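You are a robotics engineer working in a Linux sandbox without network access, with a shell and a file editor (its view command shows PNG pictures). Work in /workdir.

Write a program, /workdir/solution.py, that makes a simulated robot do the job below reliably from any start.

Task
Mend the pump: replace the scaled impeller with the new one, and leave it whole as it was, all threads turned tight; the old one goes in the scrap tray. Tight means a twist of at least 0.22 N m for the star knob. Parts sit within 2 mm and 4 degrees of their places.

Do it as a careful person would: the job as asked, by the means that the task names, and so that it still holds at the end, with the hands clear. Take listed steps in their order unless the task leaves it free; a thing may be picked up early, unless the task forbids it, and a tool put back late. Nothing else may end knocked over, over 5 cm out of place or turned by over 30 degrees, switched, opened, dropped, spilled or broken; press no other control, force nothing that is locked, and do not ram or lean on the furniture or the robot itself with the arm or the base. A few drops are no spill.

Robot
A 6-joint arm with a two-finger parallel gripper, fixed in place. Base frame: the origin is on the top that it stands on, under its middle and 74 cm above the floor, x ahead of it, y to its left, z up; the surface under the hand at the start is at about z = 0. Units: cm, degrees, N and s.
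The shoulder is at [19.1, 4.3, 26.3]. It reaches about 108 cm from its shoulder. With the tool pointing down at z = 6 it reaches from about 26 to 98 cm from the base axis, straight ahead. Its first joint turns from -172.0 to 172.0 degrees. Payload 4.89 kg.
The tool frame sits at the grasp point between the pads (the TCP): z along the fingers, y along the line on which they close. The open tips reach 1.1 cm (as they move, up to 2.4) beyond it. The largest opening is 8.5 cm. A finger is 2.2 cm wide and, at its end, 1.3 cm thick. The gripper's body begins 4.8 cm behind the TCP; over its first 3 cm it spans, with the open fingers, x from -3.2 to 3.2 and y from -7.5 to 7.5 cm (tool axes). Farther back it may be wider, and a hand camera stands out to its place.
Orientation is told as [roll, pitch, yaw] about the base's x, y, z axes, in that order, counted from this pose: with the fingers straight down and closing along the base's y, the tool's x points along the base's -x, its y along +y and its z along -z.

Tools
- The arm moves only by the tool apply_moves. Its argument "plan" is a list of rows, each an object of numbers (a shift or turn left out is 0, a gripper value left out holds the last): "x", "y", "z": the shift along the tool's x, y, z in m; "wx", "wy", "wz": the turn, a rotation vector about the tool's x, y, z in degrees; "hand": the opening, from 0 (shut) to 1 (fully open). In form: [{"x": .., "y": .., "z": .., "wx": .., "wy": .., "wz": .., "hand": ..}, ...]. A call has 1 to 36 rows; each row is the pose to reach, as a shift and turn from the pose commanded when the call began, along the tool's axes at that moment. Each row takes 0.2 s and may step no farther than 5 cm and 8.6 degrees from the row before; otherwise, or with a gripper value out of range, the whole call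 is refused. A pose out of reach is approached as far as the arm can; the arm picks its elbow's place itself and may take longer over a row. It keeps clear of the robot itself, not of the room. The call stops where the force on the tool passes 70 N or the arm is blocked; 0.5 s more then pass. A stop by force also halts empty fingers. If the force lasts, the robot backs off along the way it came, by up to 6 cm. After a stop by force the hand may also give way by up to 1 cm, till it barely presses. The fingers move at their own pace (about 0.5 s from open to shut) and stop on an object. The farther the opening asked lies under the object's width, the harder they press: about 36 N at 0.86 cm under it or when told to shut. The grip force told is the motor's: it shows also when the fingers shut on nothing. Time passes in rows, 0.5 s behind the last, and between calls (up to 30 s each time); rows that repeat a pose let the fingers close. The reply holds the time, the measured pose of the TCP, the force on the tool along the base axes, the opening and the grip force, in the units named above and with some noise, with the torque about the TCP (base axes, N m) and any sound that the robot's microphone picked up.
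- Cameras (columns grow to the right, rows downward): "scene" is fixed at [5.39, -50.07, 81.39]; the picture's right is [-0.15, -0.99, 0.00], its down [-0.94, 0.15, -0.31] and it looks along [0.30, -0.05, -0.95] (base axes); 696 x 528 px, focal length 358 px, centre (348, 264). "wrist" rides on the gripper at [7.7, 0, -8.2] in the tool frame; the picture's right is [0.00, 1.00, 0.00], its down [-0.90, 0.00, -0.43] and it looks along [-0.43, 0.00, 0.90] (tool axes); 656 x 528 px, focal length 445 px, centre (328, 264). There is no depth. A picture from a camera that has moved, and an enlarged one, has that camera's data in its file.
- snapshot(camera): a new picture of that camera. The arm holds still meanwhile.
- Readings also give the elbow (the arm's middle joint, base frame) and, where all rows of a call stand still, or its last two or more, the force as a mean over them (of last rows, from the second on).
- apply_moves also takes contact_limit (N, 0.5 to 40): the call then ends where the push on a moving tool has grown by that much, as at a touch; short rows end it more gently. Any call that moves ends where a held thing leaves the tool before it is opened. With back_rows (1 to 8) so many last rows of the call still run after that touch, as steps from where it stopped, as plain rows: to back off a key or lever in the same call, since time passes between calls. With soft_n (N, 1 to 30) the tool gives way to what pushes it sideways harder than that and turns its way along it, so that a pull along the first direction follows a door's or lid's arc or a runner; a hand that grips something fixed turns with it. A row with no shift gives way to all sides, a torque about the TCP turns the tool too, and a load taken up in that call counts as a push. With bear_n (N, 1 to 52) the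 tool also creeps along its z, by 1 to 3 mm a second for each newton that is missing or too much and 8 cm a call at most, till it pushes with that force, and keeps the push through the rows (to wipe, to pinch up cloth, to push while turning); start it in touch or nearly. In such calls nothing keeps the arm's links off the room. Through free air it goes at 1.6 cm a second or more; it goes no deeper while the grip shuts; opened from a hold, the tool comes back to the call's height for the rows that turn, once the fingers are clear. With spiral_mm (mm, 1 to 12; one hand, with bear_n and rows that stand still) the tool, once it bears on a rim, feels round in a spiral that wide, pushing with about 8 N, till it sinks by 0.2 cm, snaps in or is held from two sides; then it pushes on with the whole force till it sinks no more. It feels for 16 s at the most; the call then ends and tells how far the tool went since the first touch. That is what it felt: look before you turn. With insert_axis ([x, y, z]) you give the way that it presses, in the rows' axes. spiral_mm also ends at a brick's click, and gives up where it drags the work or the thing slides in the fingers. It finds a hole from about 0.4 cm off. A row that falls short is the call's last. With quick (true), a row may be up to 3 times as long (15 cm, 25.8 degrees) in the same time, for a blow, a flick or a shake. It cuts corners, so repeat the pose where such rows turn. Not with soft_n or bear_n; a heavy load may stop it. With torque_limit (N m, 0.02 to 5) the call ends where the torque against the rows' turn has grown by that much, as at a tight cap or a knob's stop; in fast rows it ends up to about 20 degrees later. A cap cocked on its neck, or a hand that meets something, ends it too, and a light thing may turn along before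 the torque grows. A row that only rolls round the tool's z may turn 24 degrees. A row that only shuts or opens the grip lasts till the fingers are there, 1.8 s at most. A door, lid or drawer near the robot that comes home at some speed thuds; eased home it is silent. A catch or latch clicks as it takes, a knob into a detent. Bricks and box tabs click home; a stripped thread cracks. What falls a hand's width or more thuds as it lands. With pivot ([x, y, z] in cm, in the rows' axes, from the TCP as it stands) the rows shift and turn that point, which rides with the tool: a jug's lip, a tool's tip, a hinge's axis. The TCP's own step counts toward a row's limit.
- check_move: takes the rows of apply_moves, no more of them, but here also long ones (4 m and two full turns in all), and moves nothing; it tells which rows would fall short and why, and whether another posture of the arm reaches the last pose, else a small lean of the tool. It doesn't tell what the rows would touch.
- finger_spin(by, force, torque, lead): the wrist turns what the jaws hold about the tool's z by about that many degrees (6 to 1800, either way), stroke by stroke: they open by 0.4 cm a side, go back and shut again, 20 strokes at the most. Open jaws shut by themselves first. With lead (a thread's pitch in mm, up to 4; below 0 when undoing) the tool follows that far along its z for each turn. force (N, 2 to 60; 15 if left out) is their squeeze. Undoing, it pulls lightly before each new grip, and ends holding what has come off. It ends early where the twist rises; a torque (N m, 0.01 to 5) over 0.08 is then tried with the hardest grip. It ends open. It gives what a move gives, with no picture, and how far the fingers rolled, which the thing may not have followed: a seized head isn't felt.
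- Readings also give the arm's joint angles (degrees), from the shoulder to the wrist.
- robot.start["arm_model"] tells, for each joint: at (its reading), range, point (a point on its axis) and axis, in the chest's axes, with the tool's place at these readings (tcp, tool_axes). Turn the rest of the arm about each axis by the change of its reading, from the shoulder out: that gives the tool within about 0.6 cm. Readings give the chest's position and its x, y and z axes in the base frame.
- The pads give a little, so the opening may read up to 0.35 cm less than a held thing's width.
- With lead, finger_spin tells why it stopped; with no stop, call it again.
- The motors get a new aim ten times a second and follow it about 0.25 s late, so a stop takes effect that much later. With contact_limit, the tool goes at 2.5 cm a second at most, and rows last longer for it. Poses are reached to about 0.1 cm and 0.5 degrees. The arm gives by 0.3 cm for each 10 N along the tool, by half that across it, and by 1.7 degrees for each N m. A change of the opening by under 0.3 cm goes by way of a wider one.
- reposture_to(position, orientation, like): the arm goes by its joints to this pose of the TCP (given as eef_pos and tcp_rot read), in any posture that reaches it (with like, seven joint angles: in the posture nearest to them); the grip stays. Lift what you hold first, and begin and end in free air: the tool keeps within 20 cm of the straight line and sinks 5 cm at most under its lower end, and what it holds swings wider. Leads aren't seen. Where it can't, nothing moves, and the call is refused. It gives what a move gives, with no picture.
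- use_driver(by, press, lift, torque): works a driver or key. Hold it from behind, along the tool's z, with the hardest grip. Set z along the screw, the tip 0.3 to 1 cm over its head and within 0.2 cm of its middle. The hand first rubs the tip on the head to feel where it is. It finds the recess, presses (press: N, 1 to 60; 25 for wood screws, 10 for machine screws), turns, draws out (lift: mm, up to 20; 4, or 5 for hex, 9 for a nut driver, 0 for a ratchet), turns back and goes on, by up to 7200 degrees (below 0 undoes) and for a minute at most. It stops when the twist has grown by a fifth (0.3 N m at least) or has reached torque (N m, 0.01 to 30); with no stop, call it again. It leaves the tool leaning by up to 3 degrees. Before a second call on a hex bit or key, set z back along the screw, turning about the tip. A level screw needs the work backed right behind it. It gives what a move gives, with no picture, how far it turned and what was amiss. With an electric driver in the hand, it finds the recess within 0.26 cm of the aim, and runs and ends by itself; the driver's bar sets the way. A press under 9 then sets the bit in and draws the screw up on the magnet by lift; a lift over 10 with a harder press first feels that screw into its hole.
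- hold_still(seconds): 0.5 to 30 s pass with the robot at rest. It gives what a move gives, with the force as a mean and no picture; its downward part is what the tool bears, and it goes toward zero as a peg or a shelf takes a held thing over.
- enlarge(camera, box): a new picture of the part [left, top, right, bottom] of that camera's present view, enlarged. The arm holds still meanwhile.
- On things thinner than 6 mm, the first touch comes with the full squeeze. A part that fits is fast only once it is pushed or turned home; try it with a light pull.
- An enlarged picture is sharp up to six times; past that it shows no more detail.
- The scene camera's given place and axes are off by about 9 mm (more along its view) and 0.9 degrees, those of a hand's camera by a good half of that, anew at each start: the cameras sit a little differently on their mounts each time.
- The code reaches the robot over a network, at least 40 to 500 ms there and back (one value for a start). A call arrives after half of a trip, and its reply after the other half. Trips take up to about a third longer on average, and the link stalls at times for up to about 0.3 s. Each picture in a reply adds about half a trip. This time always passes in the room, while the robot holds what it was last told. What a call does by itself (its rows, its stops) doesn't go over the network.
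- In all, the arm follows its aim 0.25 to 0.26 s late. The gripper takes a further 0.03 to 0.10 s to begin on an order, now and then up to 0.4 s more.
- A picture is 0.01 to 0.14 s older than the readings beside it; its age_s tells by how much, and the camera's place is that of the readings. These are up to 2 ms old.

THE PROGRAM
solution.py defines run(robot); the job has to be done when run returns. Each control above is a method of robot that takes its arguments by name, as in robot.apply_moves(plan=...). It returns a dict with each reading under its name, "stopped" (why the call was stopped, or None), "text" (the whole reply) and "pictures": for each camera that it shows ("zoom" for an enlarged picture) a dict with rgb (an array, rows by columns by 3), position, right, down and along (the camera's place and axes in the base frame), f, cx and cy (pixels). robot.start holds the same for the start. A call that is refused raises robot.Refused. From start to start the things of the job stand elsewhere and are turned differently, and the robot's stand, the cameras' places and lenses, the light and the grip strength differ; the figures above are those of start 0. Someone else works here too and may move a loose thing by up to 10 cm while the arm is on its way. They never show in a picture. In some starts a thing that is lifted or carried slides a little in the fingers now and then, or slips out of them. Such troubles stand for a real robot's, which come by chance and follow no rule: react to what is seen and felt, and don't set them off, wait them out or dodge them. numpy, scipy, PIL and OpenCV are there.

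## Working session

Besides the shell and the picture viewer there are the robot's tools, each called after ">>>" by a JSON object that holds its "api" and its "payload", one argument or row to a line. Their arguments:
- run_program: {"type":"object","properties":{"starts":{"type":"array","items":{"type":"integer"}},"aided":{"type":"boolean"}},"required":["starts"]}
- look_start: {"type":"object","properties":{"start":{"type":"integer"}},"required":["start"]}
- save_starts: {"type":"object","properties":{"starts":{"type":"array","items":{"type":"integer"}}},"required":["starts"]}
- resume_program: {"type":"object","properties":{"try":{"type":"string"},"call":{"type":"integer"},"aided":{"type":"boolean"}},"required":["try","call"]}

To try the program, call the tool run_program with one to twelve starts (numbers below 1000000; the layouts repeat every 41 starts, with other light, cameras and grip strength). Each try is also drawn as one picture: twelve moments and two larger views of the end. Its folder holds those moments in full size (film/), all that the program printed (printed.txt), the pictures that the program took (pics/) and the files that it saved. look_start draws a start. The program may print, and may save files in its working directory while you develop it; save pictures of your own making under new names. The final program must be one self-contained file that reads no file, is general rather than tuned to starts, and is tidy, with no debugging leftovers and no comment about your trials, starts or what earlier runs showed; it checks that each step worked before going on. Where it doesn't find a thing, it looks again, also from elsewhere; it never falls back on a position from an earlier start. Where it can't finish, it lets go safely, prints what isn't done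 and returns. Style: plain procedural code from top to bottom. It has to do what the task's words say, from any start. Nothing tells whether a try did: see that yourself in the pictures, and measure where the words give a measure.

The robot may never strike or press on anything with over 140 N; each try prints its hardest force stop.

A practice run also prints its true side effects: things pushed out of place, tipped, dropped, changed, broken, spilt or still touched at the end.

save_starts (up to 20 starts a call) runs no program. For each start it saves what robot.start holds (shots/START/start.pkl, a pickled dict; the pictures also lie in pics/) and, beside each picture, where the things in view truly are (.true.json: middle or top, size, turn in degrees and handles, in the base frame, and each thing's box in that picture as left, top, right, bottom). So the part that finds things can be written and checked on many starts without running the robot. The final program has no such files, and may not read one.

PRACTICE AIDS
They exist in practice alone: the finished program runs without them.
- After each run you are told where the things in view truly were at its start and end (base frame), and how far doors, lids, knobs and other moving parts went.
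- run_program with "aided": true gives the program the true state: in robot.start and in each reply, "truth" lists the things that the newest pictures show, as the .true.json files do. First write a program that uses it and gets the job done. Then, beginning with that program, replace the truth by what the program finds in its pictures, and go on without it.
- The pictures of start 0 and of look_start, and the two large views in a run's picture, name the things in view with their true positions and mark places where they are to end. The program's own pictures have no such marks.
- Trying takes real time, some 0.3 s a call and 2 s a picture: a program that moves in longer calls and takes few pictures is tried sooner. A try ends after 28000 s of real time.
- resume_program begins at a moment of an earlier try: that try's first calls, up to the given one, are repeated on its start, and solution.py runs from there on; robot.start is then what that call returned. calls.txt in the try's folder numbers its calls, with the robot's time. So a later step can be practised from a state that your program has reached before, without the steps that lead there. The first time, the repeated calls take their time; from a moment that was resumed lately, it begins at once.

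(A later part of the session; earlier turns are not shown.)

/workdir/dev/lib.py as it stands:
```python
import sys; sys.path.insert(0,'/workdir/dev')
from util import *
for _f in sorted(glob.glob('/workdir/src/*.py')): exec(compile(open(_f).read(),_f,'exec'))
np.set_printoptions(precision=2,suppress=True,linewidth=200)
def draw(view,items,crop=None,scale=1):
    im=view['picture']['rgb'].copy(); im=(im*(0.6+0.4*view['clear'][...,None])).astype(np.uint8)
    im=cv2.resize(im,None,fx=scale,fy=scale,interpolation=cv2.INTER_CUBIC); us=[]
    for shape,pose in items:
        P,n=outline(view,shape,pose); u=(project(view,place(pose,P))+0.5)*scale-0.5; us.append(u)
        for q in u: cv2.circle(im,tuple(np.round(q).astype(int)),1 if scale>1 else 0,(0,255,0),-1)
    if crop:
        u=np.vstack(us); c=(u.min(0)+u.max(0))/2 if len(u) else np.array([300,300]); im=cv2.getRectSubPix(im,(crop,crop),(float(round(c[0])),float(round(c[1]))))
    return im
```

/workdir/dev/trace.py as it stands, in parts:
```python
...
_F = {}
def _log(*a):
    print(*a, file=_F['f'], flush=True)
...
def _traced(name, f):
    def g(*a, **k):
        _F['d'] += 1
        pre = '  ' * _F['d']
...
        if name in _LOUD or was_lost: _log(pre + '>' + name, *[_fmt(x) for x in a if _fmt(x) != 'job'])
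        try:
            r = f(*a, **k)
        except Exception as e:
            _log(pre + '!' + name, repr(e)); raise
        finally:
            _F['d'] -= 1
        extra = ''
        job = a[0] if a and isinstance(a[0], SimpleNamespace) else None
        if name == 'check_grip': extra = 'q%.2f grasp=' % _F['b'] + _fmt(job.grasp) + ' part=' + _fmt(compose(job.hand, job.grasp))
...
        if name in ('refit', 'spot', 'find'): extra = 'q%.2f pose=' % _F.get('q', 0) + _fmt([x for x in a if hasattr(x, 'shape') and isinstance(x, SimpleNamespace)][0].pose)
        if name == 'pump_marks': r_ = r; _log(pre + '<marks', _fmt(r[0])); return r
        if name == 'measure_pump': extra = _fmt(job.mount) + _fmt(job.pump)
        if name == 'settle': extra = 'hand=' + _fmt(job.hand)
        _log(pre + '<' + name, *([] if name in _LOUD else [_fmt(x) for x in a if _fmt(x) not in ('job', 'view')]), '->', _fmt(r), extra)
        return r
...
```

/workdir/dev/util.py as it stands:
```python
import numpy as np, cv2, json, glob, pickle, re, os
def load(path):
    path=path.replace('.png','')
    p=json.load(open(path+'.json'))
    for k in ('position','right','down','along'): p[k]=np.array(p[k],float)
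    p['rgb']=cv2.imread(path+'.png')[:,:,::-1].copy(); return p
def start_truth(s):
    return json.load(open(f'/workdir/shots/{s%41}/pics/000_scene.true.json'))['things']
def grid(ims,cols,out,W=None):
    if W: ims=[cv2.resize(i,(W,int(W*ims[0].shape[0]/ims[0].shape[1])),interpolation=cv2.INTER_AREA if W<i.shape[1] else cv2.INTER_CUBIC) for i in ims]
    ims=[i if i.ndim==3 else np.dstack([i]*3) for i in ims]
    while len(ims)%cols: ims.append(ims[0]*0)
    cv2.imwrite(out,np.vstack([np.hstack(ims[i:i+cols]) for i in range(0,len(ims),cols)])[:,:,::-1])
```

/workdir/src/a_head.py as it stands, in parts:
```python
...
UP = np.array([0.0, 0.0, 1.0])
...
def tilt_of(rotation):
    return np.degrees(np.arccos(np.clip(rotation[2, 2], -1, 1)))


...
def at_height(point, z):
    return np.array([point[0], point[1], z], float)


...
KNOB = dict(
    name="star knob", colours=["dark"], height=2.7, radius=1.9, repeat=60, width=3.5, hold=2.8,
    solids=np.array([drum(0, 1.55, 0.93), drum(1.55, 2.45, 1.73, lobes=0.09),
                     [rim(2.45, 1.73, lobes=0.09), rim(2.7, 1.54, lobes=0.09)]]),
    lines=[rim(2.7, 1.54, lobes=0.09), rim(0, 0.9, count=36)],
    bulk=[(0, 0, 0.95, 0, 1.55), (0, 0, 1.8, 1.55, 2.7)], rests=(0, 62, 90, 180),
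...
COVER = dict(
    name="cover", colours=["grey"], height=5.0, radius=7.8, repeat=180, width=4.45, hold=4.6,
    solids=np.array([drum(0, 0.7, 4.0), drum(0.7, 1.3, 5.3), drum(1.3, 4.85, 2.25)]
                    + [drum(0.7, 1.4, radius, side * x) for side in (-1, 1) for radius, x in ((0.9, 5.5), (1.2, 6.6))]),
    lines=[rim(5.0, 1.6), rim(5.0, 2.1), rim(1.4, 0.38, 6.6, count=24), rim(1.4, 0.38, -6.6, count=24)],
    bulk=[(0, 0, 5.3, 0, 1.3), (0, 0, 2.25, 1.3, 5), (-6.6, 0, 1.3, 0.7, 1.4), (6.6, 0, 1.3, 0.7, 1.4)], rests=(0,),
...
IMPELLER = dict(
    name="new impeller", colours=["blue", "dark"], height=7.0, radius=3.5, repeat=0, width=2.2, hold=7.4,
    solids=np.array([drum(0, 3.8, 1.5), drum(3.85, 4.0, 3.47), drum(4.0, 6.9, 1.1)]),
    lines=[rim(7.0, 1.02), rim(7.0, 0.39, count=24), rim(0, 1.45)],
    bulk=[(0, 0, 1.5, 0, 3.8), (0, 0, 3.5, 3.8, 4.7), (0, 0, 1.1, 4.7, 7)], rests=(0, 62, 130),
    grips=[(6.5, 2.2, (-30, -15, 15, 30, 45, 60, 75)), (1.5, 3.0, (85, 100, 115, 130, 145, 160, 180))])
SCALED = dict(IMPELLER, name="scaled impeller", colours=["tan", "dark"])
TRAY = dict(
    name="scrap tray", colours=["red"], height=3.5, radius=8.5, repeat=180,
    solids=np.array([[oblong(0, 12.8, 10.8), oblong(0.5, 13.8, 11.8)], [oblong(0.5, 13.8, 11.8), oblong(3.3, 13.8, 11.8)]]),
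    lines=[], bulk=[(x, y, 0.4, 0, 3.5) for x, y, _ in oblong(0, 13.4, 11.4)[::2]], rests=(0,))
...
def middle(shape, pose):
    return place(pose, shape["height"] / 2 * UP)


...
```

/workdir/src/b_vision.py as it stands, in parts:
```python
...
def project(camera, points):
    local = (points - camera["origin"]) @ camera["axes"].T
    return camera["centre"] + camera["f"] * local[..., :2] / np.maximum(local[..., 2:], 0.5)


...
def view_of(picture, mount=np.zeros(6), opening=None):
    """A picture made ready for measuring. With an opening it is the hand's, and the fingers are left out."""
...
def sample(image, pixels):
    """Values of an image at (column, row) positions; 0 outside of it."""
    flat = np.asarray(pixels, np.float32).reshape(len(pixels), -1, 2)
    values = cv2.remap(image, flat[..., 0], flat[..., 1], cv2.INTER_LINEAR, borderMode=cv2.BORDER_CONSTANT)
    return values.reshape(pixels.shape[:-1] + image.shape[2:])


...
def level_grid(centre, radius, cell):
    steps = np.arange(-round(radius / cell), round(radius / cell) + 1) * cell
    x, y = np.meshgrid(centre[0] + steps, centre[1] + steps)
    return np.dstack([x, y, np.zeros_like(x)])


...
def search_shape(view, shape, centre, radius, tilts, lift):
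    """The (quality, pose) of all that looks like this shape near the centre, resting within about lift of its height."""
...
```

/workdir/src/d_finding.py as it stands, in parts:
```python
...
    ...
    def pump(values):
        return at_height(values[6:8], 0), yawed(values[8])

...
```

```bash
    to_elbow = (span + unit(np.cross(side, span)) * np.sqrt(max(0, ARM_LENGTH ** 2 - span @ span))) / 2
    return np.array([wrist, knuckle] + [arm_end + share * to_elbow for share in (0, 0.2, 0.4, 0.6)]) - 6 * UP


def send(job, poses, opening=None, **options):
    """Move the hand through poses in one call and keep track of the commanded pose. True if it was stopped."""
    rows = []
    for pose in poses:
        shift, rotation = compose(inverse(job.aim), pose)
        values = np.r_[TOOL_AXES @ shift / 100, TOOL_AXES @ turn_of(rotation)]
        rows.append(dict(zip(("x", "y", "z", "wx", "wy", "wz"), values.tolist())))
        if opening is not None:
            rows[-1]["hand"] = float(np.clip(opening / WIDEST, 0, 1))
    reply = take_reading(job, job.robot.apply_moves(plan=rows, **options))
    goal, stopped = poses[-1], reply["stopped"] or ""
    miss, twist = job.hand[0] - goal[0], turn_of(job.hand[1] @ goal[1].T)
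    astray = np.linalg.norm(miss) > 0.5 or np.linalg.norm(twist) > 2
    job.aim = job.hand if stopped or astray else (goal[0] + miss / 3, turn(twist / 3) @ goal[1])
    if job.held and ("left the tool" in stopped or reply["grip_width"] < job.width - 0.8):
        thing, job.held = job.held, None
        thing.pose, thing.lost = compose(job.hand, job.grasp), True
        set_fingers(job, job.width + 1)
        raise RuntimeError(f"the {thing.shape['name']} has slipped out of the fingers")
    if "out of reach" in reply["text"] and astray:
        raise RuntimeError("a place is out of the arm's reach")
    return bool(stopped)


def follow(job, poses, **options):
    """Move along a path of any length. True if it was stopped."""
    return any(send(job, poses[first:first + 30], **options) for first in range(0, len(poses), 30))


def line(start, goal, step=4.0):
    """Even steps from one pose to another."""
    shift, twist = goal[0] - start[0], turn_of(goal[1] @ start[1].T)
    count = int(max(np.linalg.norm(shift) / step, np.linalg.norm(twist) / 7.5)) + 1
    return [(start[0] + shift * k / count, turn(twist * k / count) @ start[1]) for k in range(1, count + 1)]


def sweep(job, start, goal):
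    """Eased steps round the front of the base, with the wrist staying between its stops."""
    ends = []
    for position, rotation in (start, goal):
        x, y = position[:2] - job.base
        ends.append(np.r_[np.hypot(x, y), np.arctan2(y, x), position[2], wrist_angle(job, (position, rotation)),
                          turn_of(rotation @ yawed(-yaw_of(rotation)))])

    def pose_at(share):
        radius, bearing, z, wrist, *lean = ends[0] + share * (ends[1] - ends[0])
        position = np.r_[job.base + radius * np.array([np.cos(bearing), np.sin(bearing)]), z]
        position, leaning = within_reach(job, (position, turn(lean)))
        return position, leaning @ yawed(heading(job, position + HAND_LENGTH * leaning[:, 2]) - wrist)

    rough = [pose_at(share) for share in np.linspace(0, 1, 61)]
    fastest = max(max(np.linalg.norm(b[0] - a[0]) / 4.0, angle_between(a[1], b[1]) / 7.5) for a, b in zip(rough, rough[1:]))
    shares = np.linspace(0, 1, int(60 * 1.5 * fastest) + 2)[1:]
    return [pose_at(share) for share in shares ** 2 * (3 - 2 * shares)]


def glide(job, goal, **options):
    """Move straight through free air."""
    if follow(job, line(job.aim, goal), **options):
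        raise RuntimeError("the arm was stopped on its way")


def touch(job, goal, limit=4.0):
    """Move straight and slowly. True if something was touched on the way."""
    return follow(job, line(job.aim, goal, 0.5), contact_limit=limit)


def settle(job, goal):
    """Bring the measured position of the hand onto the goal, against the play in the joints."""
    for tolerance in (0, 0.04, 0.05, 0.06, 0.08):
        if apart(job.hand[0], goal[0]) < tolerance:
            return
        if tolerance:
            job.aim = (job.hand[0], goal[1])
        glide(job, goal)


def standing_things(job):
    return [thing for thing in job.things if thing is not job.held and not thing.lost]


def safe_height(job, goal):
    """The height of the TCP at which the hand and what it holds pass over the pump on the way to a goal."""
    top = max([STUD_TOP] + [place(thing.pose, thing.shape["solids"])[..., 2].max() for thing in standing_things(job)])
    points = hand_points(0, WIDEST)
    if job.held:
        points = np.vstack([points, place(job.grasp, job.held.shape["solids"]).reshape(-1, 3)])
    return (top if job.things else PUMP_TOP) + 2.2 - min((points @ rotation[2]).min() for rotation in (job.aim[1], LEVEL, goal[1]))


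def travel(job, goal, opening=None):
    """Rise to a safe height, go across, and end over the goal or at it."""
    height = max(safe_height(job, goal), goal[0][2])
    start = within_reach(job, (at_height(job.aim[0], max(height, job.aim[0][2])), job.aim[1]))
    rise = line(job.aim, start, 2.5) if np.linalg.norm(start[0] - job.aim[0]) > 0.3 else []
    if follow(job, rise + sweep(job, start, (at_height(goal[0], height), goal[1])), opening=opening):
        raise RuntimeError("the arm was stopped on its way")


def set_fingers(job, opening):
    send(job, [job.aim], opening)
    return job.reading["grip_width"]


E
sed -n '/^def hand_for/,$p' src_v1/c_motion.py >> src/c_motion.py
cat > src/d_finding.py <<'E'


# ---------------------------------------------------------------- finding things

def look(job, past_load=True):
    """A view from the hand's camera. What the hand holds is left out of it, unless that is to be looked at."""
    view = view_of(job.robot.snapshot(camera="wrist")["pictures"]["wrist"], job.mount, job.reading["grip_width"])
    if job.held and past_load:
        for slid in (0, -1.5):
            for solid in place(compose(view["hand"], raised(job.grasp, slid)), job.held.shape["solids"]):
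                hide(view, solid)
    return view


E
sed -n '/^def overhead/,/^def survey/p' src_v1/d_finding.py | head -n -1 >> src/d_finding.py
cat >> src/d_finding.py <<'E'
def survey(job):
    """Look at the pump and the table round it from above."""
    guess = find_pump(job)
    views = []
    for wrist, height, side in ((-135, 40, 5), (-45, 40, -5), (45, 40, 5), (135, 40, -5), (90, 25, 0), (-90, 25, 0)):
        position, rotation = overhead(job, guess[0], height, wrist)
        travel(job, (position + side * rotation[:, 1], rotation), WIDEST)
        views.append(look(job))
    measure_pump(job, views, guess)
    views = [view_of(view["picture"], job.mount, WIDEST) for view in views[:4]]
    job.grid = level_grid(job.pump[0], 60, 1.0)
    wood, seen = np.sum([plan_of(view, view["wood"], job.grid, 0)[:2] for view in views], axis=0)
    nearest_seen = tuple(distance_transform_edt(seen < 0.5, return_distances=False, return_indices=True))
    job.table = cv2.medianBlur((wood > 0.45 * seen)[nearest_seen].astype(np.uint8), 3) > 0
    job.table |= apart(job.grid, job.pump[0]) < 13
    job.things = job.knobs + [job.cover, job.old, job.new, job.tray]
    for thing in job.things:
        thing.pose = job.pump if thing.lost else seat_of(job, thing)
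    for thing in (job.tray, job.new):
        quality, pose = best_of(result for view in views for result in sightings(job, view, thing, 45, upright=True))
        if quality > PART_MATCH:
            thing.pose, thing.lost = pose, False
        else:
            find(job, thing)
        job.table |= apart(job.grid, thing.pose[0]) < thing.shape["radius"] + 3


def seat_of(job, thing):
    return compose(job.pump, (thing.seat, LEVEL))


def on_grid(job, layer, points):
    return sample(layer.astype(np.float32), np.atleast_2d(points)[:, :2] - job.grid[0, 0, :2])


def sightings(job, view, thing, radius, upright=False):
    """The (quality, pose) of all that may be this thing, on the table near its last place or on top of the pump."""
    shape, last = thing.shape, middle(thing.shape, thing.pose)
    found = search_shape(view, shape, at_height(last, 0.1), radius, (0,) if upright else shape["rests"], 0.2)
    found = [(quality, pose) for quality, pose in found if apart(middle(shape, pose), job.pump[0]) > 5.5]
    if not upright and thing is not job.tray and apart(last, job.pump[0]) < radius + PUMP_RADIUS:
        tilts = shape["rests"] + (() if shape["repeat"] else (30, 95))
        found += search_shape(view, shape, at_height(job.pump[0], PUMP_DECK), 7.5, tilts, 1.0)
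        found += [refitted(view, shape, raised(seat_of(job, thing), height), 0.3, 0.4) for height in (0, 0.6)]
    off_table = distance_transform_edt(~job.table)
    twins = [middle(shape, other.pose) for other in standing_things(job) if other is not thing and other.shape is shape]
    return [(quality, pose) for quality, pose in found
            if quality > PART_MATCH and on_grid(job, off_table, middle(shape, pose))[0] < shape["radius"] + 1
            and all(np.linalg.norm(middle(shape, pose) - twin) > 2.5 for twin in twins)]


def refitted(view, shape, pose, slack, lift):
    """The (quality, pose) of a shape close to a known pose; the quality is 0 if something else is there."""
    askew = 2 < tilt_of(pose[1]) < 178
    quality, found = fit_resting(view, shape, pose, slack, lift, 4 if askew else 0.1)
    near = abs(found[0][2] - pose[0][2]) < 0.9 and has_its_colour(view, shape, found)
    return quality * near, found


def spot(job, view, thing, radius):
    """Note the pose of a thing if this view shows it near its last place. If not, it counts as lost."""
    quality, pose = (0, None) if thing.lost else refitted(view, thing.shape, thing.pose, 1.0, 0.2)
    if quality < SURE_MATCH:
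        quality, pose = best_of([(quality, pose)] + sightings(job, view, thing, radius))
    thing.lost = quality <= PART_MATCH
    if not thing.lost:
        thing.pose = pose
    return not thing.lost


def handy(job, points):
    """Whether the hand can work freely at these places of the table."""
    bearing = np.degrees(np.arctan2(points[..., 1] - job.base[1], points[..., 0] - job.base[0]))
    radius = apart(points, job.base)
    return (radius > 34 + 9 * ramp(bearing, 40, 55)) & (radius < 85) & (bearing > -92) & (bearing < 110)


def look_closely(job, thing):
    """Look at the place where a thing is thought to be, with the camera clear of the pump. True if it is there."""
    point = middle(thing.shape, thing.pose)
    height = point[2] + 8 + 2 * thing.shape["radius"]
    views = [overhead(job, point, height, wrist) for wrist in range(-150, 151, 30)]
    travel(job, max(views, key=lambda pose: min(apart(place(pose, CAMERA_AT), job.pump[0]), apart(point, job.pump[0]) + 2)
                    - angle_between(pose[1], job.aim[1]) / 100), None if job.held else WIDEST)
    return spot(job, look(job), thing, 5)


def find(job, thing):
    """If a thing is lost, look for it from higher and higher, and then from all round the pump."""
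    last, decoys = thing.pose, []
    ring = [job.pump[0] + yawed(angle) @ [22, 0, 0] for angle in range(0, 360, 60)]
    for point, height, wrist in ([(last[0], 32, None), (last[0], 40, -90), (last[0], 40, 90)]
                                 + [(point, 40, wrist) for point in ring if handy(job, point) for wrist in (-90, 90)]):
        if not thing.lost:
            return
        travel(job, overhead(job, point, height, wrist), None if job.held else WIDEST)
        thing.pose = (point, LEVEL)
        for _, pose in sorted(sightings(job, look(job), thing, height), key=lambda result: -result[0]):
            if thing.lost and all(np.linalg.norm(pose[0] - decoy) > 3 for decoy in decoys):
                thing.pose = pose
                decoys.append(pose[0])
                look_closely(job, thing)
    if thing.lost:
        thing.pose = last
        raise RuntimeError(f"the {thing.shape['name']} was not found")


# ---------------------------------------------------------------- room to work in

def distance_to_things(job, points):
    return np.minimum.reduce([distance_to(PUMP_BULK, job.pump, points)]
                             + [distance_to(thing.shape["bulk"], thing.pose, points) for thing in standing_things(job)])


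def strain(job, poses, width, opening):
    """For each pose of the hand, how awkward it is: crowded, leaning, or hard to reach.

    Whatever lies beyond the bare table is taken for a slope."""
    heights, hull, costs = np.minimum(27, 1.5 * distance_transform_edt(~job.table)), hand_points(width, opening), []
    for pose in poses:
        points = np.vstack([place(pose, hull), arm_points(job, pose)])
        gaps = np.minimum(distance_to_things(job, points), points[:, 2])
        wrist = wrist_angle(job, pose)
        costs.append(3 * np.maximum(0, 0.15 - gaps).sum() + np.maximum(0, 2 - gaps).sum() / 100
                     + np.maximum(0, on_grid(job, heights, points) - points[:, 2]).sum() / 10
                     + 5 * apart(within_reach(job, pose)[0], pose[0]) + 1000 * (abs(wrist) > WRIST_RANGE)
                     + (tilt_of(pose[1]) / 50) ** 2 + abs(wrist - wrist_angle(job, job.aim)) / 1000)
    return np.array(costs)


def parking_place(job, thing):
    """A bare place on the table, near the pump, with room for the thing and the hand. The cover has first choice."""
    room = np.minimum(distance_transform_edt(np.pad(job.table, 1))[1:-1, 1:-1], apart(job.grid, job.pump[0]) - PUMP_RADIUS - 1.5)
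    for other in standing_things(job):
        if other is not thing:
            room = np.minimum(room, apart(job.grid, middle(other.shape, other.pose)) - other.shape["radius"])
    if thing.shape is KNOB and job.cover.pose[0][2] > 5 and not job.renewed:
        room = np.minimum(room, apart(job.grid, parking_place(job, job.cover)) - COVER["radius"])
    needed = max(4.5, thing.shape["radius"])
    score = np.minimum(room, needed + 3.5) - apart(job.grid, job.pump[0]) / 20 - 100 * ~handy(job, job.grid)
    best = np.unravel_index(score.argmax(), score.shape)
    if room[best] < thing.shape["radius"]:
        raise RuntimeError(f"there is no room to put the {thing.shape['name']} down")
    return job.grid[best]


def is_bare(job, view, point, radius):
    """Whether the view shows nothing but table round this point. What else it shows there is noted."""
    wood, seen, _ = plan_of(view, view["wood"], job.grid, 0)
    taken = cv2.medianBlur((seen - wood > 0.5).astype(np.uint8), 3) > 0
    job.table &= ~(taken & (apart(job.grid, point) < radius))
    return not taken[apart(job.grid, point) < radius].any()
E
cat > src/e_handling.py <<'E'


# ---------------------------------------------------------------- picking up and putting down

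def grasps(thing):
    """The ways to hold a thing as it lies: a standing knob by its flats, the cover along its ears."""
    shape, (position, rotation) = thing.shape, thing.pose
    spins = range(shape["repeat"] // 2, 360, shape["repeat"] or 15)
    if 30 < tilt_of(rotation) < 150 and shape is not COVER:
        rotation = yawed(np.degrees(np.arctan2(rotation[1, 2], rotation[0, 2]))) @ turn([0, tilt_of(rotation), 0])
        spins = range(0, 360, 30)
    ways = [((shape["hold"] * UP, LEVEL), shape["width"], 0)]
    ways += [(backed((height * UP, turn([0, slant, 0])), 1.4), width, slant)
             for height, width, slants in shape["grips"] for slant in slants]
    found = [SimpleNamespace(hand=compose((position, rotation @ yawed(spin)), hand), width=width, slant=slant)
             for spin in spins for hand, width, slant in ways]
    return [grasp for grasp in found if tilt_of(grasp.hand[1]) < MOST_LEAN]


def choose_grasp(job, thing):
    """The grasp with the least strain and slant, and not one that has just failed."""
    options, costs = grasps(thing), []
    if not options:
        raise RuntimeError(f"the {thing.shape['name']} cannot be held as it lies")
    for width in sorted({grasp.width for grasp in options}):
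        group = [grasp for grasp in options if grasp.width == width]
        strains = [strain(job, [backed(grasp.hand, back) for grasp in group], width, width + 2.2) for back in (0, APPROACH)]
        for grasp, cost in zip(group, strains[0] + strains[1] / 4):
            failures = sum(np.linalg.norm(pose[0] - grasp.hand[0]) < 2 and angle_between(pose[1], grasp.hand[1]) < 25
                           for pose in job.failed_grasps)
            costs.append((cost + abs(grasp.slant) / 35 + 0.7 * (grasp.slant != 0) + failures, grasp))
    return min(costs, key=lambda pair: pair[0])[1]


def same_grasp(thing, grasp):
    """The grasp that is nearest to an earlier one, for the pose that the thing is now known to have."""
    return min(grasps(thing), key=lambda other: (other.width != grasp.width, angle_between(other.hand[1], grasp.hand[1])
                                                 + abs(other.slant - grasp.slant)), default=grasp)


def refit(job, thing, slack=0.7, lift=0.1):
    """Measure a thing again, close to where it is thought to be. If it is not there, it counts as lost."""
    quality, pose = refitted(look(job), thing.shape, thing.pose, slack, lift)
    thing.lost = quality < PART_MATCH
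    if not thing.lost:
        thing.pose = pose
    return not thing.lost


def reach_round(job, thing):
    """Bring the open fingers round a thing, looking at it on the way. Gives the grasp, or None if that failed."""
    grasp = choose_grasp(job, thing)
    travel(job, backed(grasp.hand, APPROACH), grasp.width + 2.2)
    for distance in (APPROACH, 4, 0):
        blocked = touch(job, backed(grasp.hand, distance), 5)
        if blocked or not (spot(job, look(job), thing, 14) if distance == APPROACH else refit(job, thing)):
            job.failed_grasps.append(grasp.hand)
            glide(job, backed(job.aim, APPROACH - distance + 1))
            return None
        planned, grasp = grasp, same_grasp(thing, grasp)
        if np.linalg.norm(grasp.hand[0] - planned.hand[0]) > (2 if distance else 0.8):
            glide(job, backed(job.aim, APPROACH - distance))
            return None
    touch(job, grasp.hand, 8)
    return grasp


def check_grip(job):
    """Measure how the held thing sits in the hand; it may have slid or tipped between the pads. True if it was seen."""
    shape, view = job.held.shape, look(job, past_load=False)
    view.update(origin=place(inverse(view["hand"]), view["origin"]), axes=view["axes"] @ view["hand"][1])
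    spin = 10 if shape["repeat"] and tilt_of(job.grasp[1]) < 10 else 0.1
    freedom = (0.5, 0.15, 0.5, 1, 6, spin)
    quality, grasp = best_of(fit(view, shape, (job.grasp[0], job.grasp[1] @ yawed(angle)), freedom)
                             for angle in ((0, 30) if shape is KNOB else (0,)))
    if quality < 0.62:
        quality, grasp = best_of([(quality, grasp)] + [
            fit(view, shape, nudged(job.grasp, shape, np.array([x, 0, z, 0, tip, 0])), freedom, (14, 9, 6, 4, 2, 2))
            for x in (-0.6, 0, 0.6) for z in (0, -0.7, -1.4, -2.1) for tip in (-12, 0, 12)])
    if quality < PART_MATCH:
        return False
    if tilt_of(grasp[1].T @ job.grasp[1]) < 1.5:
        untipped = job.grasp[1] @ yawed(yaw_of(job.grasp[1].T @ grasp[1]))
        grasp = fit(view, shape, (grasp[0], untipped), (0.5, 0.15, 0.5, 0.02, 0.02, spin), (5, 3, 2))[1]
    job.grasp = grasp
    return True


def take_hold(job, thing, width):
    """Shut the fingers on the thing that they are round."""
    job.width = set_fingers(job, 0)
    if abs(job.width - width) > 0.45:
        thing.lost = True
        job.failed_grasps.append(job.hand)
        set_fingers(job, max(width, job.width) + 1.6)
        glide(job, backed(job.aim, 4.5))
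        raise RuntimeError(f"the fingers did not get hold of the {thing.shape['name']}")
    job.held, job.grasp = thing, compose(inverse(job.hand), thing.pose)


def draw_up(job):
    """Lift the held thing a little. If it sticks or stays behind, it is set back."""
    thing, start, grasp = job.held, job.aim, job.grasp
    stuck = touch(job, raised(start, 2.5), 15)
    seen = check_grip(job)
    if stuck or np.linalg.norm(job.grasp[0] - grasp[0]) > 0.8 or not seen and tilt_of(grasp[1]) < 10:
        touch(job, start)
        let_go(job)
        thing.lost = True
        job.failed_grasps.append(start)
        raise RuntimeError(f"the {thing.shape['name']} does not come up with the fingers")
    outward = at_height(middle(thing.shape, thing.pose) - job.pump[0], 0)
    shortfall = PUMP_RADIUS + min(thing.shape["radius"], 5) - np.linalg.norm(outward)
    if shortfall > 0 and lowest(thing.shape, thing.pose) < 3:
        touch(job, (job.aim[0] + 2 * UP + shortfall * unit(outward), job.aim[1]))


def take(job, thing):
    """Take a loose thing in the best way that it allows, wherever it is by now."""
    for _ in range(6):
        find(job, thing)
        grasp = reach_round(job, thing)
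        if grasp:
            take_hold(job, thing, grasp.width)
            draw_up(job)
            return
    raise RuntimeError(f"the {thing.shape['name']} could not be picked up")


def holding_at(job, pose):
    """The pose of the hand that brings the held thing to this pose."""
    return compose(pose, inverse(job.grasp))


def let_go(job):
    """Open the fingers a little and draw them back, clear of the thing."""
    thing, job.held = job.held, None
    if thing:
        position, rotation = compose(job.hand, job.grasp)
        thing.pose = (position, yawed(yaw_of(rotation)) if tilt_of(rotation) < 5 else rotation)
    set_fingers(job, job.reading["grip_width"] + 1.6)
    glide(job, backed(job.aim, 4.5))


def carry_over(job, point):
    """Carry the held thing over a point, as near to upright as the hand can lean. Gives the pose that it is to take."""
    shape, slant = job.held.shape, tilt_of(job.grasp[1])
    axis = unit(np.cross(job.grasp[1][:, 2], UP))
    leans = min(slant, MOST_LEAN) * np.array([1, 0.8, 0.5, 0] if slant > 10 else [1])
    poses = [resting(shape, yawed(yaw) @ turn(lean * axis) @ job.grasp[1], point) for lean in leans for yaw in range(0, 360, 15)]
    costs = strain(job, [holding_at(job, pose) for pose in poses], job.width, job.width + 1.6)
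    pose = poses[np.argmin(costs + [tilt_of(rotation) / 8 for _, rotation in poses])]
    travel(job, holding_at(job, pose))
    return pose


def set_down(job, goal):
    """Lower the held thing to its goal and let go of it. False if it came to rest on something else."""
    thing, floor = job.held, lowest(job.held.shape, goal)
    glide(job, holding_at(job, raised(goal, 9.0)))
    if not touch(job, holding_at(job, raised(goal, -1.0))):
        return False
    if lowest(thing.shape, compose(job.hand, job.grasp)) - floor > 0.5:
        check_grip(job)
    if lowest(thing.shape, compose(job.hand, job.grasp)) - floor > 0.8:
        return False
    let_go(job)
    spot(job, look(job), thing, 8)
    return True


def park(job):
    """Put the held thing on a bare place of the table."""
    thing = job.held
    for _ in range(6):
        point = parking_place(job, thing)
        goal = carry_over(job, point)
        if is_bare(job, look(job), point, max(3.0, thing.shape["radius"] - 1)):
            if set_down(job, goal):
                return
            job.table &= apart(job.grid, point) > 3
    raise RuntimeError(f"the {thing.shape['name']} could not be put down")


def pick_up(job, thing):
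    """Take a loose thing straight by its top. If it lies on its side or in a tight place, stand it up first."""
    for _ in range(6):
        take(job, thing)
        if tilt_of(job.grasp[1]) < 6:
            return
        park(job)
    raise RuntimeError(f"the {thing.shape['name']} could not be stood up")
E
cat > src/f_job.py <<'E'


# ---------------------------------------------------------------- work on the pump

def height_on_seat(job, part):
    """How far above its seat a part is; infinite if it is not straight over it."""
    position, rotation = compose(inverse(seat_of(job, part)), part.pose)
    turned = part.shape is COVER and abs(wrap(yaw_of(rotation), 180)) > 4
    return np.inf if part.lost or turned or np.hypot(*position[:2]) > 0.4 or tilt_of(rotation) > 4 else position[2]


def in_tray(job, part):
    x, y, _ = place(inverse(job.tray.pose), middle(part.shape, part.pose))
    return not part.lost and abs(x) < TRAY_INSIDE[0] - 1 and abs(y) < TRAY_INSIDE[1] - 1 and lowest(part.shape, part.pose) < 1.2


def put_aside(job, part):
    """Stand a loose part on the table, clear of the pump."""
    for _ in range(6):
        if not job.held:
            find(job, part)
            upright = tilt_of(part.pose[1]) < 5 and part.pose[0][2] < 0.8
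            if upright and apart(part.pose[0], job.pump[0]) > PUMP_RADIUS + 2 and not in_tray(job, part):
                return
            take(job, part)
        park(job)
    raise RuntimeError(f"the {part.shape['name']} could not be put aside")


def spin(job, by, **options):
    """Turn a knob by strokes of the fingers. Gives why that ended early, or an empty text."""
    reply = take_reading(job, job.robot.finger_spin(by=by, force=30, lead=PITCH if by > 0 else -PITCH, **options))
    job.aim = job.hand
    return reply["stopped"] or ""


def measure_knob(job, knob):
    if not refit(job, knob, 0.1, 0.4) or height_on_seat(job, knob) > 1.3:
        knob.lost = True
        glide(job, backed(job.aim, 4.5))
        raise RuntimeError("a star knob is not on its stud")


def centre_on_knob(job, knob):
    """Measure how high a knob is on its stud, and set the open fingers straight round it again."""
    measure_knob(job, knob)
    glide(job, (knob.pose[0] + KNOB["hold"] * UP, yawed(yaw_of(job.hand[1]))))


def across_studs(job, position):
    """The hand at a position, turned so that its fingers close across the line of the studs."""
    poses = [(position, job.pump[1] @ yawed(angle)) for angle in (0, 180)]
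    return poses[strain(job, poses, KNOB["width"], KNOB["width"] + 1.6).argmin()]


def reach_knob(job, knob):
    over = SimpleNamespace(hand=across_studs(job, knob.pose[0] + KNOB["hold"] * UP), width=KNOB["width"], slant=0)
    travel(job, over.hand, KNOB["width"] + 1.6)
    measure_knob(job, knob)
    if touch(job, same_grasp(knob, over).hand, 5):
        raise RuntimeError("a star knob could not be reached")
    centre_on_knob(job, knob)


def unscrew(job, knob):
    find(job, knob)
    if height_on_seat(job, knob) < 1.3:
        reach_knob(job, knob)
        for calls_left in range(8, -1, -1):
            if "come off" in spin(job, -1800):
                break
            centre_on_knob(job, knob)
            if not calls_left:
                raise RuntimeError("a star knob does not come off")
        knob.pose = (job.hand[0] - KNOB["hold"] * UP, job.hand[1] @ yawed(30))
        take_hold(job, knob, KNOB["width"])
        draw_up(job)
    put_aside(job, knob)


def scrap(job, old):
    for _ in range(6):
        if not job.held:
            find(job, old)
            if in_tray(job, old):
                return
            take(job, old)
        last = job.tray.pose[0]
        goal = carry_over(job, at_height(last, TRAY_FLOOR))
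        if spot(job, look(job), job.tray, 14) and apart(last, job.tray.pose[0]) < 1.5:
            set_down(job, goal)
        find(job, job.tray)
    raise RuntimeError("the scaled impeller could not be put in the tray")


def height_over(job, goal):
    return compose(job.hand, job.grasp)[0][2] - goal[0][2]


def insert(job, height, entry, play):
    """Set the held part down over its seat till its foot is within play of this height. It meets its guide at entry."""
    part = job.held
    position = at_height(seat_of(job, part)[0], height)
    hand = across_studs(job, position + part.shape["hold"] * UP)
    yaw = yaw_of(hand[1] @ job.grasp[1])
    if part.shape is COVER:
        goals = [(position, job.pump[1] @ yawed(angle)) for angle in (0, 180)]
        goal = goals[strain(job, [holding_at(job, goal) for goal in goals], job.width, job.width + 1.6).argmin()]
    else:
        goal = (position, yawed(yaw))
    above = raised(goal, entry - height + 0.3)
    travel(job, holding_at(job, goal))
    if touch(job, holding_at(job, above)) and not (check_grip(job) and height_over(job, above) < 0.1):
        raise RuntimeError(f"something is in the way of the {part.shape['name']}")
    settle(job, holding_at(job, above))
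    for push in (4, 12):
        touch(job, raised(job.aim, -height_over(job, goal) - 0.8), push)
        if height_over(job, goal) < play or check_grip(job) and height_over(job, goal) < play:
            return
    send(job, [job.aim] * 3, bear_n=10, spiral_mm=4)
    job.aim = job.hand
    if height_over(job, goal) > play:
        raise RuntimeError(f"the {part.shape['name']} does not go into its place")


def fit_part(job, part):
    """Put the new impeller on its shaft, or the cover on its studs."""
    find(job, part)
    if height_on_seat(job, part) > 0.3:
        pick_up(job, part)
        insert(job, part.seat[2], part.entry, 0.2)
        let_go(job)
        spot(job, look(job), part, 8)
    if height_on_seat(job, part) > 0.3:
        raise RuntimeError(f"the {part.shape['name']} does not sit in its place")


def screw_on(job, knob):
    """Turn a knob down until, twice in a row, it sits on the cover and takes the full torque."""
    find(job, knob)
    if height_on_seat(job, knob) < 1.3:
        reach_knob(job, knob)
    else:
        pick_up(job, knob)
        insert(job, THREAD_START, knob.entry, 0.2)
        knob.pose, job.held = (compose(job.hand, job.grasp)[0], LEVEL), None
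    was_tight = False
    for _ in range(8):
        tight = "torque" in spin(job, 1800, torque=TIGHT)
        centre_on_knob(job, knob)
        if tight and height_on_seat(job, knob) > 0.2:
            break
        if tight and was_tight:
            let_go(job)
            return
        was_tight = tight
    let_go(job)
    unscrew(job, knob)
    raise RuntimeError("a star knob does not go down on its thread")


def carry_out(job, step, thing):
    """Do a step. After a mishap, put down what is held and take the step up again from how things are."""
    for tries_left in range(5, -1, -1):
        try:
            if job.held:
                touch(job, raised(job.aim, 2.5), 20)
                park(job)
            return step(job, thing)
        except RuntimeError:
            if not tries_left:
                raise


def new_job(robot):
    job = SimpleNamespace(robot=robot, mount=np.zeros(6), held=None, things=[], failed_grasps=[], renewed=False)
    take_reading(job, robot.start)
    job.aim = job.hand
    job.base = np.array(robot.start["chest position"][:2]) + robot.start["arm_model"]["point"][0][:2]
    job.knobs = [SimpleNamespace(shape=KNOB, seat=np.array([x, 0, KNOB_SEAT]), entry=STUD_TOP, lost=False)
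                 for x in (-STUD_X, STUD_X)]
    job.cover = SimpleNamespace(shape=COVER, seat=COVER_SEAT * UP, entry=STUD_TOP - 0.7, lost=False)
    job.old = SimpleNamespace(shape=SCALED, seat=IMPELLER_SEAT * UP, lost=False)
    job.new = SimpleNamespace(shape=IMPELLER, seat=IMPELLER_SEAT * UP, entry=STUD_TOP - 1.5, lost=True)
    job.tray = SimpleNamespace(shape=TRAY, lost=True)
    return job


def prepare(job):
    take_working_posture(job)
    survey(job)


def run(robot):
    job = new_job(robot)
    prepare(job)
    for knob in job.knobs:
        carry_out(job, unscrew, knob)
    carry_out(job, put_aside, job.cover)
    carry_out(job, scrap, job.old)
    carry_out(job, fit_part, job.new)
    job.renewed = True
    carry_out(job, fit_part, job.cover)
    for knob in job.knobs:
        carry_out(job, screw_on, knob)
    travel(job, overhead(job, job.pump[0], 35), WIDEST)
    look(job)
E
sed -i 's/^WIDEST, MOST_LEAN = 8.5, 55/WIDEST, MOST_LEAN, APPROACH = 8.5, 55, 10/' src/a_head.py
python - <<'E'
p='/workdir/dev/trace.py'; s=open(p).read()
s=s.replace("return 'job' if hasattr(v, 'robot') else v.shape['name']","return 'job' if hasattr(v, 'robot') else v.shape['name'] if hasattr(v, 'shape') else 'G%s w%.1f s%d' % (_fmt(v.hand), v.width, v.slant)")
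s=s.replace("""return '(%.2f %.2f %.2f y%.1f t%.1f,%.1f)' % (*v[0], yaw_of(v[1]), *np.degrees(v[1][:2, 2]))""","""return '(%.2f %.2f %.2f y%.1f t%.1f@%.0f)' % (*v[0], yaw_of(v[1]), tilt_of(v[1]), np.degrees(np.arctan2(v[1][1, 2], v[1][0, 2])))""")
s=s.replace("if name in ('refit', 'spot', 'find', 'centre_on_knob'):","if name == 'find' and not was_lost: return r\n        if name == 'sightings': r_ = sorted(r, key=lambda x: -x[0]); _log(pre + '<sightings', len(r), _fmt(r_[:3])); return r\n        if name == 'refitted': _F['q'] = r[0]; return r\n        if name == 'best_of': _F['b'] = r[0]; return r\n        if name in ('refit', 'spot', 'find'):")
s=s.replace("""        if name in _LOUD: _log""","""        was_lost = name == 'find' and a[1].lost
        if name in _LOUD or was_lost: _log""")
s=s.replace("extra = 'pose=' + _fmt(","extra = 'q%.2f pose=' % _F.get('q', 0) + _fmt(")
s=s.replace("extra = 'grasp=' + _fmt(job.grasp)","extra = 'q%.2f grasp=' % _F['b'] + _fmt(job.grasp)")
i=s.index("_LOUD = "); j=s.index("    if _n in globals()")
s=s[:i]+"""_LOUD = 'survey unscrew scrap fit_part screw_on pick_up put_aside take park insert inspect'.split()
for _n in _LOUD + 'measure_pump find refit refitted best_of spot check_grip sightings settle set_down is_bare parking_place choose_grasp carry_over take_hold draw_up'.split():
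"""+s[j:]
s=s.replace("_log(pre, k.get('camera'))","_log(pre, k.get('camera'), 'pic', len(__import__('glob').glob('pics/*.png')))")
open(p,'w').write(s)
E
dev/build.sh; cat runs/015_start0/calls.txt | head -20
```

```text
1 0.1 s snapshot
2 4.4 s enlarge
3 6.0 s enlarge
4 7.6 s enlarge
5 12.5 s apply_moves
6 12.6 s snapshot
7 17.2 s apply_moves
8 17.4 s snapshot
9 22.0 s apply_moves
10 22.2 s snapshot
11 26.8 s apply_moves
12 26.9 s snapshot
13 29.7 s apply_moves
14 29.9 s snapshot
15 34.7 s apply_moves
16 38.7 s apply_moves
17 38.9 s snapshot
18 50.0 s apply_moves
19 50.1 s snapshot
20 51.3 s apply_moves
```

```bash
cd /workdir && python - <<'E'
p='/workdir/dev/trace.py'; s=open(p).read()
s=s.replace("""                _log(pre, k.get('camera'), 'pic', len(__import__('glob').glob('pics/*.png')))""","""                if k.get('camera') == 'wrist':
                    _F['w'] = _F.get('w', 0) + 1
                    if 'job' in _F:
                        import pickle, os, gzip
                        os.makedirs('st', exist_ok=True)
                        j = _F['job']
                        pickle.dump({a: b for a, b in vars(j).items() if a not in ('robot', 'grid', 'reading')} | {'reading': {a: b for a, b in j.reading.items() if a != 'pictures'}, 'truth': r.get('truth')}, gzip.open('st/%d.pkl' % _F['w'], 'wb'))
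                _log(pre, k.get('camera'), 'w%d' % _F.get('w', 0))""")
s=s.replace("        _F['d'] += 1\n","        _F['d'] += 1\n        if a and hasattr(a[0], 'robot'): _F['job'] = a[0]\n")
open(p,'w').write(s)
E
cat >> dev/lib.py <<'E'
import gzip
def state(run,k):
    """job and view at wrist snapshot k of a traced run"""
    d=pickle.load(gzip.open(f'/workdir/runs/{run}/st/{k}.pkl')); job=SimpleNamespace(**d)
    if hasattr(job,'pump'): job.grid=level_grid(job.pump[0],60,1.0)
    names={s['name']:s for s in (KNOB,COVER,IMPELLER,SCALED,TRAY)}
    for t in job.knobs+[job.cover,job.old,job.new,job.tray]: t.shape=names[t.shape['name']]
    fs=[f for f in sorted(glob.glob(f'/workdir/runs/{run}/pics/*wrist.png'),key=lambda f:int(os.path.basename(f).split('_')[0]))]
    pic=load(fs[k]); job.robot=SimpleNamespace(snapshot=lambda camera:{'pictures':{'wrist':pic}})
    return job,look(job)
E
cat > dev/t10.py <<'E'
exec(open('/workdir/dev/lib.py').read())
import time
ims=[]
for s in (0,55,74):
    L=open(f'runs/015_start{s}/log.txt').read()
    m=re.search(r'measure_pump.*-> None (\[[^\]]*\])\(([-\d.]+) ([-\d.]+) [-\d.]+ y([-\d.]+)',L); mount=np.array(eval(m[1]))
    t=re.findall(r'new impeller \[([-\d.]+), ([-\d.]+)\] y([-\d.]+) t(\d+)',L)[-1]; print(s,t)
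    c=np.array([float(t[0]),float(t[1]),0.1])
    for f in sorted(glob.glob(f'runs/015_start{s}/pics/*wrist.png'))[-11:]:
        v=view_of(load(f),mount,4.7); t0=time.time()
        r=sorted(search_shape(v,IMPELLER,at_height(v['hand'][0],0.1),40,IMPELLER['rests'],0.2),key=lambda x:-x[0])
        print('  vis',sample(v['clear'],project(v,c[None]+3*UP))[0],'%.1fs'%(time.time()-t0),[(round(q,2),middle(IMPELLER,p).round(1).tolist(),round(tilt_of(p[1]))) for q,p in r[:3]])
        if r and len(ims)<18: ims.append(draw(v,[(IMPELLER,r[0][1])],400,3))
grid(ims,6,'dev/a.png',280)
E
python dev/t10.py
```

```text
0 ('23.8', '-38.6', '-33.0', '63')
  vis 0.0 0.1s []
  vis 0.0 0.1s []
  vis 1.0 0.6s []
  vis 1.0 0.6s [(np.float64(0.77), [23.8, -38.6, 3.0], 60), (np.float64(0.51), [23.9, -37.4, 3.0], 124)]
  vis 0.0 0.1s []
  vis 1.0 1.3s [(np.float64(0.84), [23.8, -38.5, 2.9], 61), (np.float64(0.83), [23.8, -38.6, 3.0], 61), (np.float64(0.43), [24.5, -38.6, 3.1], 129)]
  vis 1.0 0.6s [(np.float64(0.83), [23.8, -38.6, 3.0], 60), (np.float64(0.51), [24.0, -38.7, 3.1], 129), (np.float64(0.48), [23.4, -38.9, 3.6], 0)]
  vis 1.0 0.7s [(np.float64(0.86), [23.8, -38.6, 3.0], 60), (np.float64(0.6), [23.9, -38.5, 3.2], 131), (np.float64(0.52), [23.9, -38.7, 3.6], 0)]
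  vis 1.0 0.6s []
  vis 1.0 1.2s [(np.float64(0.78), [23.8, -38.6, 3.0], 59), (np.float64(0.4), [24.8, -37.9, 3.1], 127), (np.float64(0.3), [25.2, -37.9, 3.6], 0)]
  vis 0.0 0.1s []
55 ('55.0', '12.7', '173.0', '62')
  vis 1.0 0.6s [(np.float64(0.89), [55.1, 12.7, 3.0], 59), (np.float64(0.31), [55.3, 12.5, 3.0], 130)]
  vis 1.0 0.6s [(np.float64(0.84), [55.1, 12.7, 3.0], 59), (np.float64(0.34), [54.9, 12.4, 3.1], 132)]
  vis 1.0 0.6s [(np.float64(0.89), [55.1, 12.7, 3.0], 60), (np.float64(0.44), [54.6, 12.3, 3.6], 0), (np.float64(0.41), [55.2, 12.6, 3.1], 130)]
  vis 1.0 0.7s [(np.float64(0.93), [55.1, 12.7, 3.0], 60), (np.float64(0.42), [54.6, 12.6, 3.6], 0), (np.float64(0.41), [55.2, 12.5, 3.2], 131)]
  vis 0.0 0.1s []
  vis 1.0 0.6s [(np.float64(0.9), [55.2, 12.8, 3.0], 60), (np.float64(0.62), [55.3, 12.9, 3.1], 130), (np.float64(0.36), [55.0, 13.6, 3.6], 0)]
  vis 0.0 0.1s []
  vis 0.0 0.1s []
  vis 1.0 0.7s [(np.float64(0.87), [55.1, 12.7, 3.0], 60), (np.float64(0.43), [54.6, 12.3, 3.6], 0), (np.float64(0.38), [55.2, 12.6, 3.1], 131)]
  vis 1.0 0.6s [(np.float64(0.91), [55.1, 12.7, 3.0], 59), (np.float64(0.67), [55.1, 12.7, 3.1], 127), (np.float64(0.47), [54.9, 12.8, 3.6], 0)]
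  vis 1.0 0.6s [(np.float64(0.87), [55.1, 12.7, 3.0], 59), (np.float64(0.39), [54.7, 12.6, 3.6], 0), (np.float64(0.39), [55.1, 12.6, 3.1], 129)]
74 ('54.3', '-36.4', '74.0', '130')
  vis 1.0 0.6s [(np.float64(0.85), [54.2, -36.6, 3.1], 130), (np.float64(0.32), [54.0, -36.5, 2.9], 58), (np.float64(0.32), [54.3, -36.7, 3.6], 0)]
  vis 1.0 0.7s [(np.float64(0.88), [54.3, -36.5, 3.2], 132), (np.float64(0.61), [54.2, -36.7, 2.9], 59), (np.float64(0.35), [54.4, -36.6, 3.6], 0)]
  vis 0.0 0.1s []
  vis 1.0 0.6s [(np.float64(0.85), [54.3, -36.4, 3.2], 132), (np.float64(0.57), [54.4, -36.5, 3.2], 68), (np.float64(0.35), [54.4, -36.2, 3.6], 0)]
  vis 0.0 0.1s []
  vis 1.0 0.1s []
  vis 1.0 0.6s [(np.float64(0.87), [54.0, -36.5, 3.2], 133), (np.float64(0.41), [54.1, -36.4, 3.0], 61)]
  vis 1.0 0.6s [(np.float64(0.89), [54.2, -36.5, 3.2], 132), (np.float64(0.46), [54.2, -36.5, 3.0], 60)]
  vis 1.0 0.7s [(np.float64(0.89), [54.2, -36.6, 3.1], 130), (np.float64(0.47), [54.1, -36.5, 3.0], 61), (np.float64(0.38), [54.4, -37.2, 3.6], 0)]
  vis 1.0 1.8s [(np.float64(0.92), [54.3, -36.6, 3.1], 129), (np.float64(0.41), [54.2, -36.5, 3.0], 61), (np.float64(0.39), [54.7, -36.9, 3.6], 0)]
  vis 1.0 0.9s [(np.float64(0.87), [54.3, -36.6, 3.1], 130), (np.float64(0.39), [54.3, -36.5, 3.2], 64), (np.float64(0.34), [54.4, -36.6, 3.6], 0)]
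```

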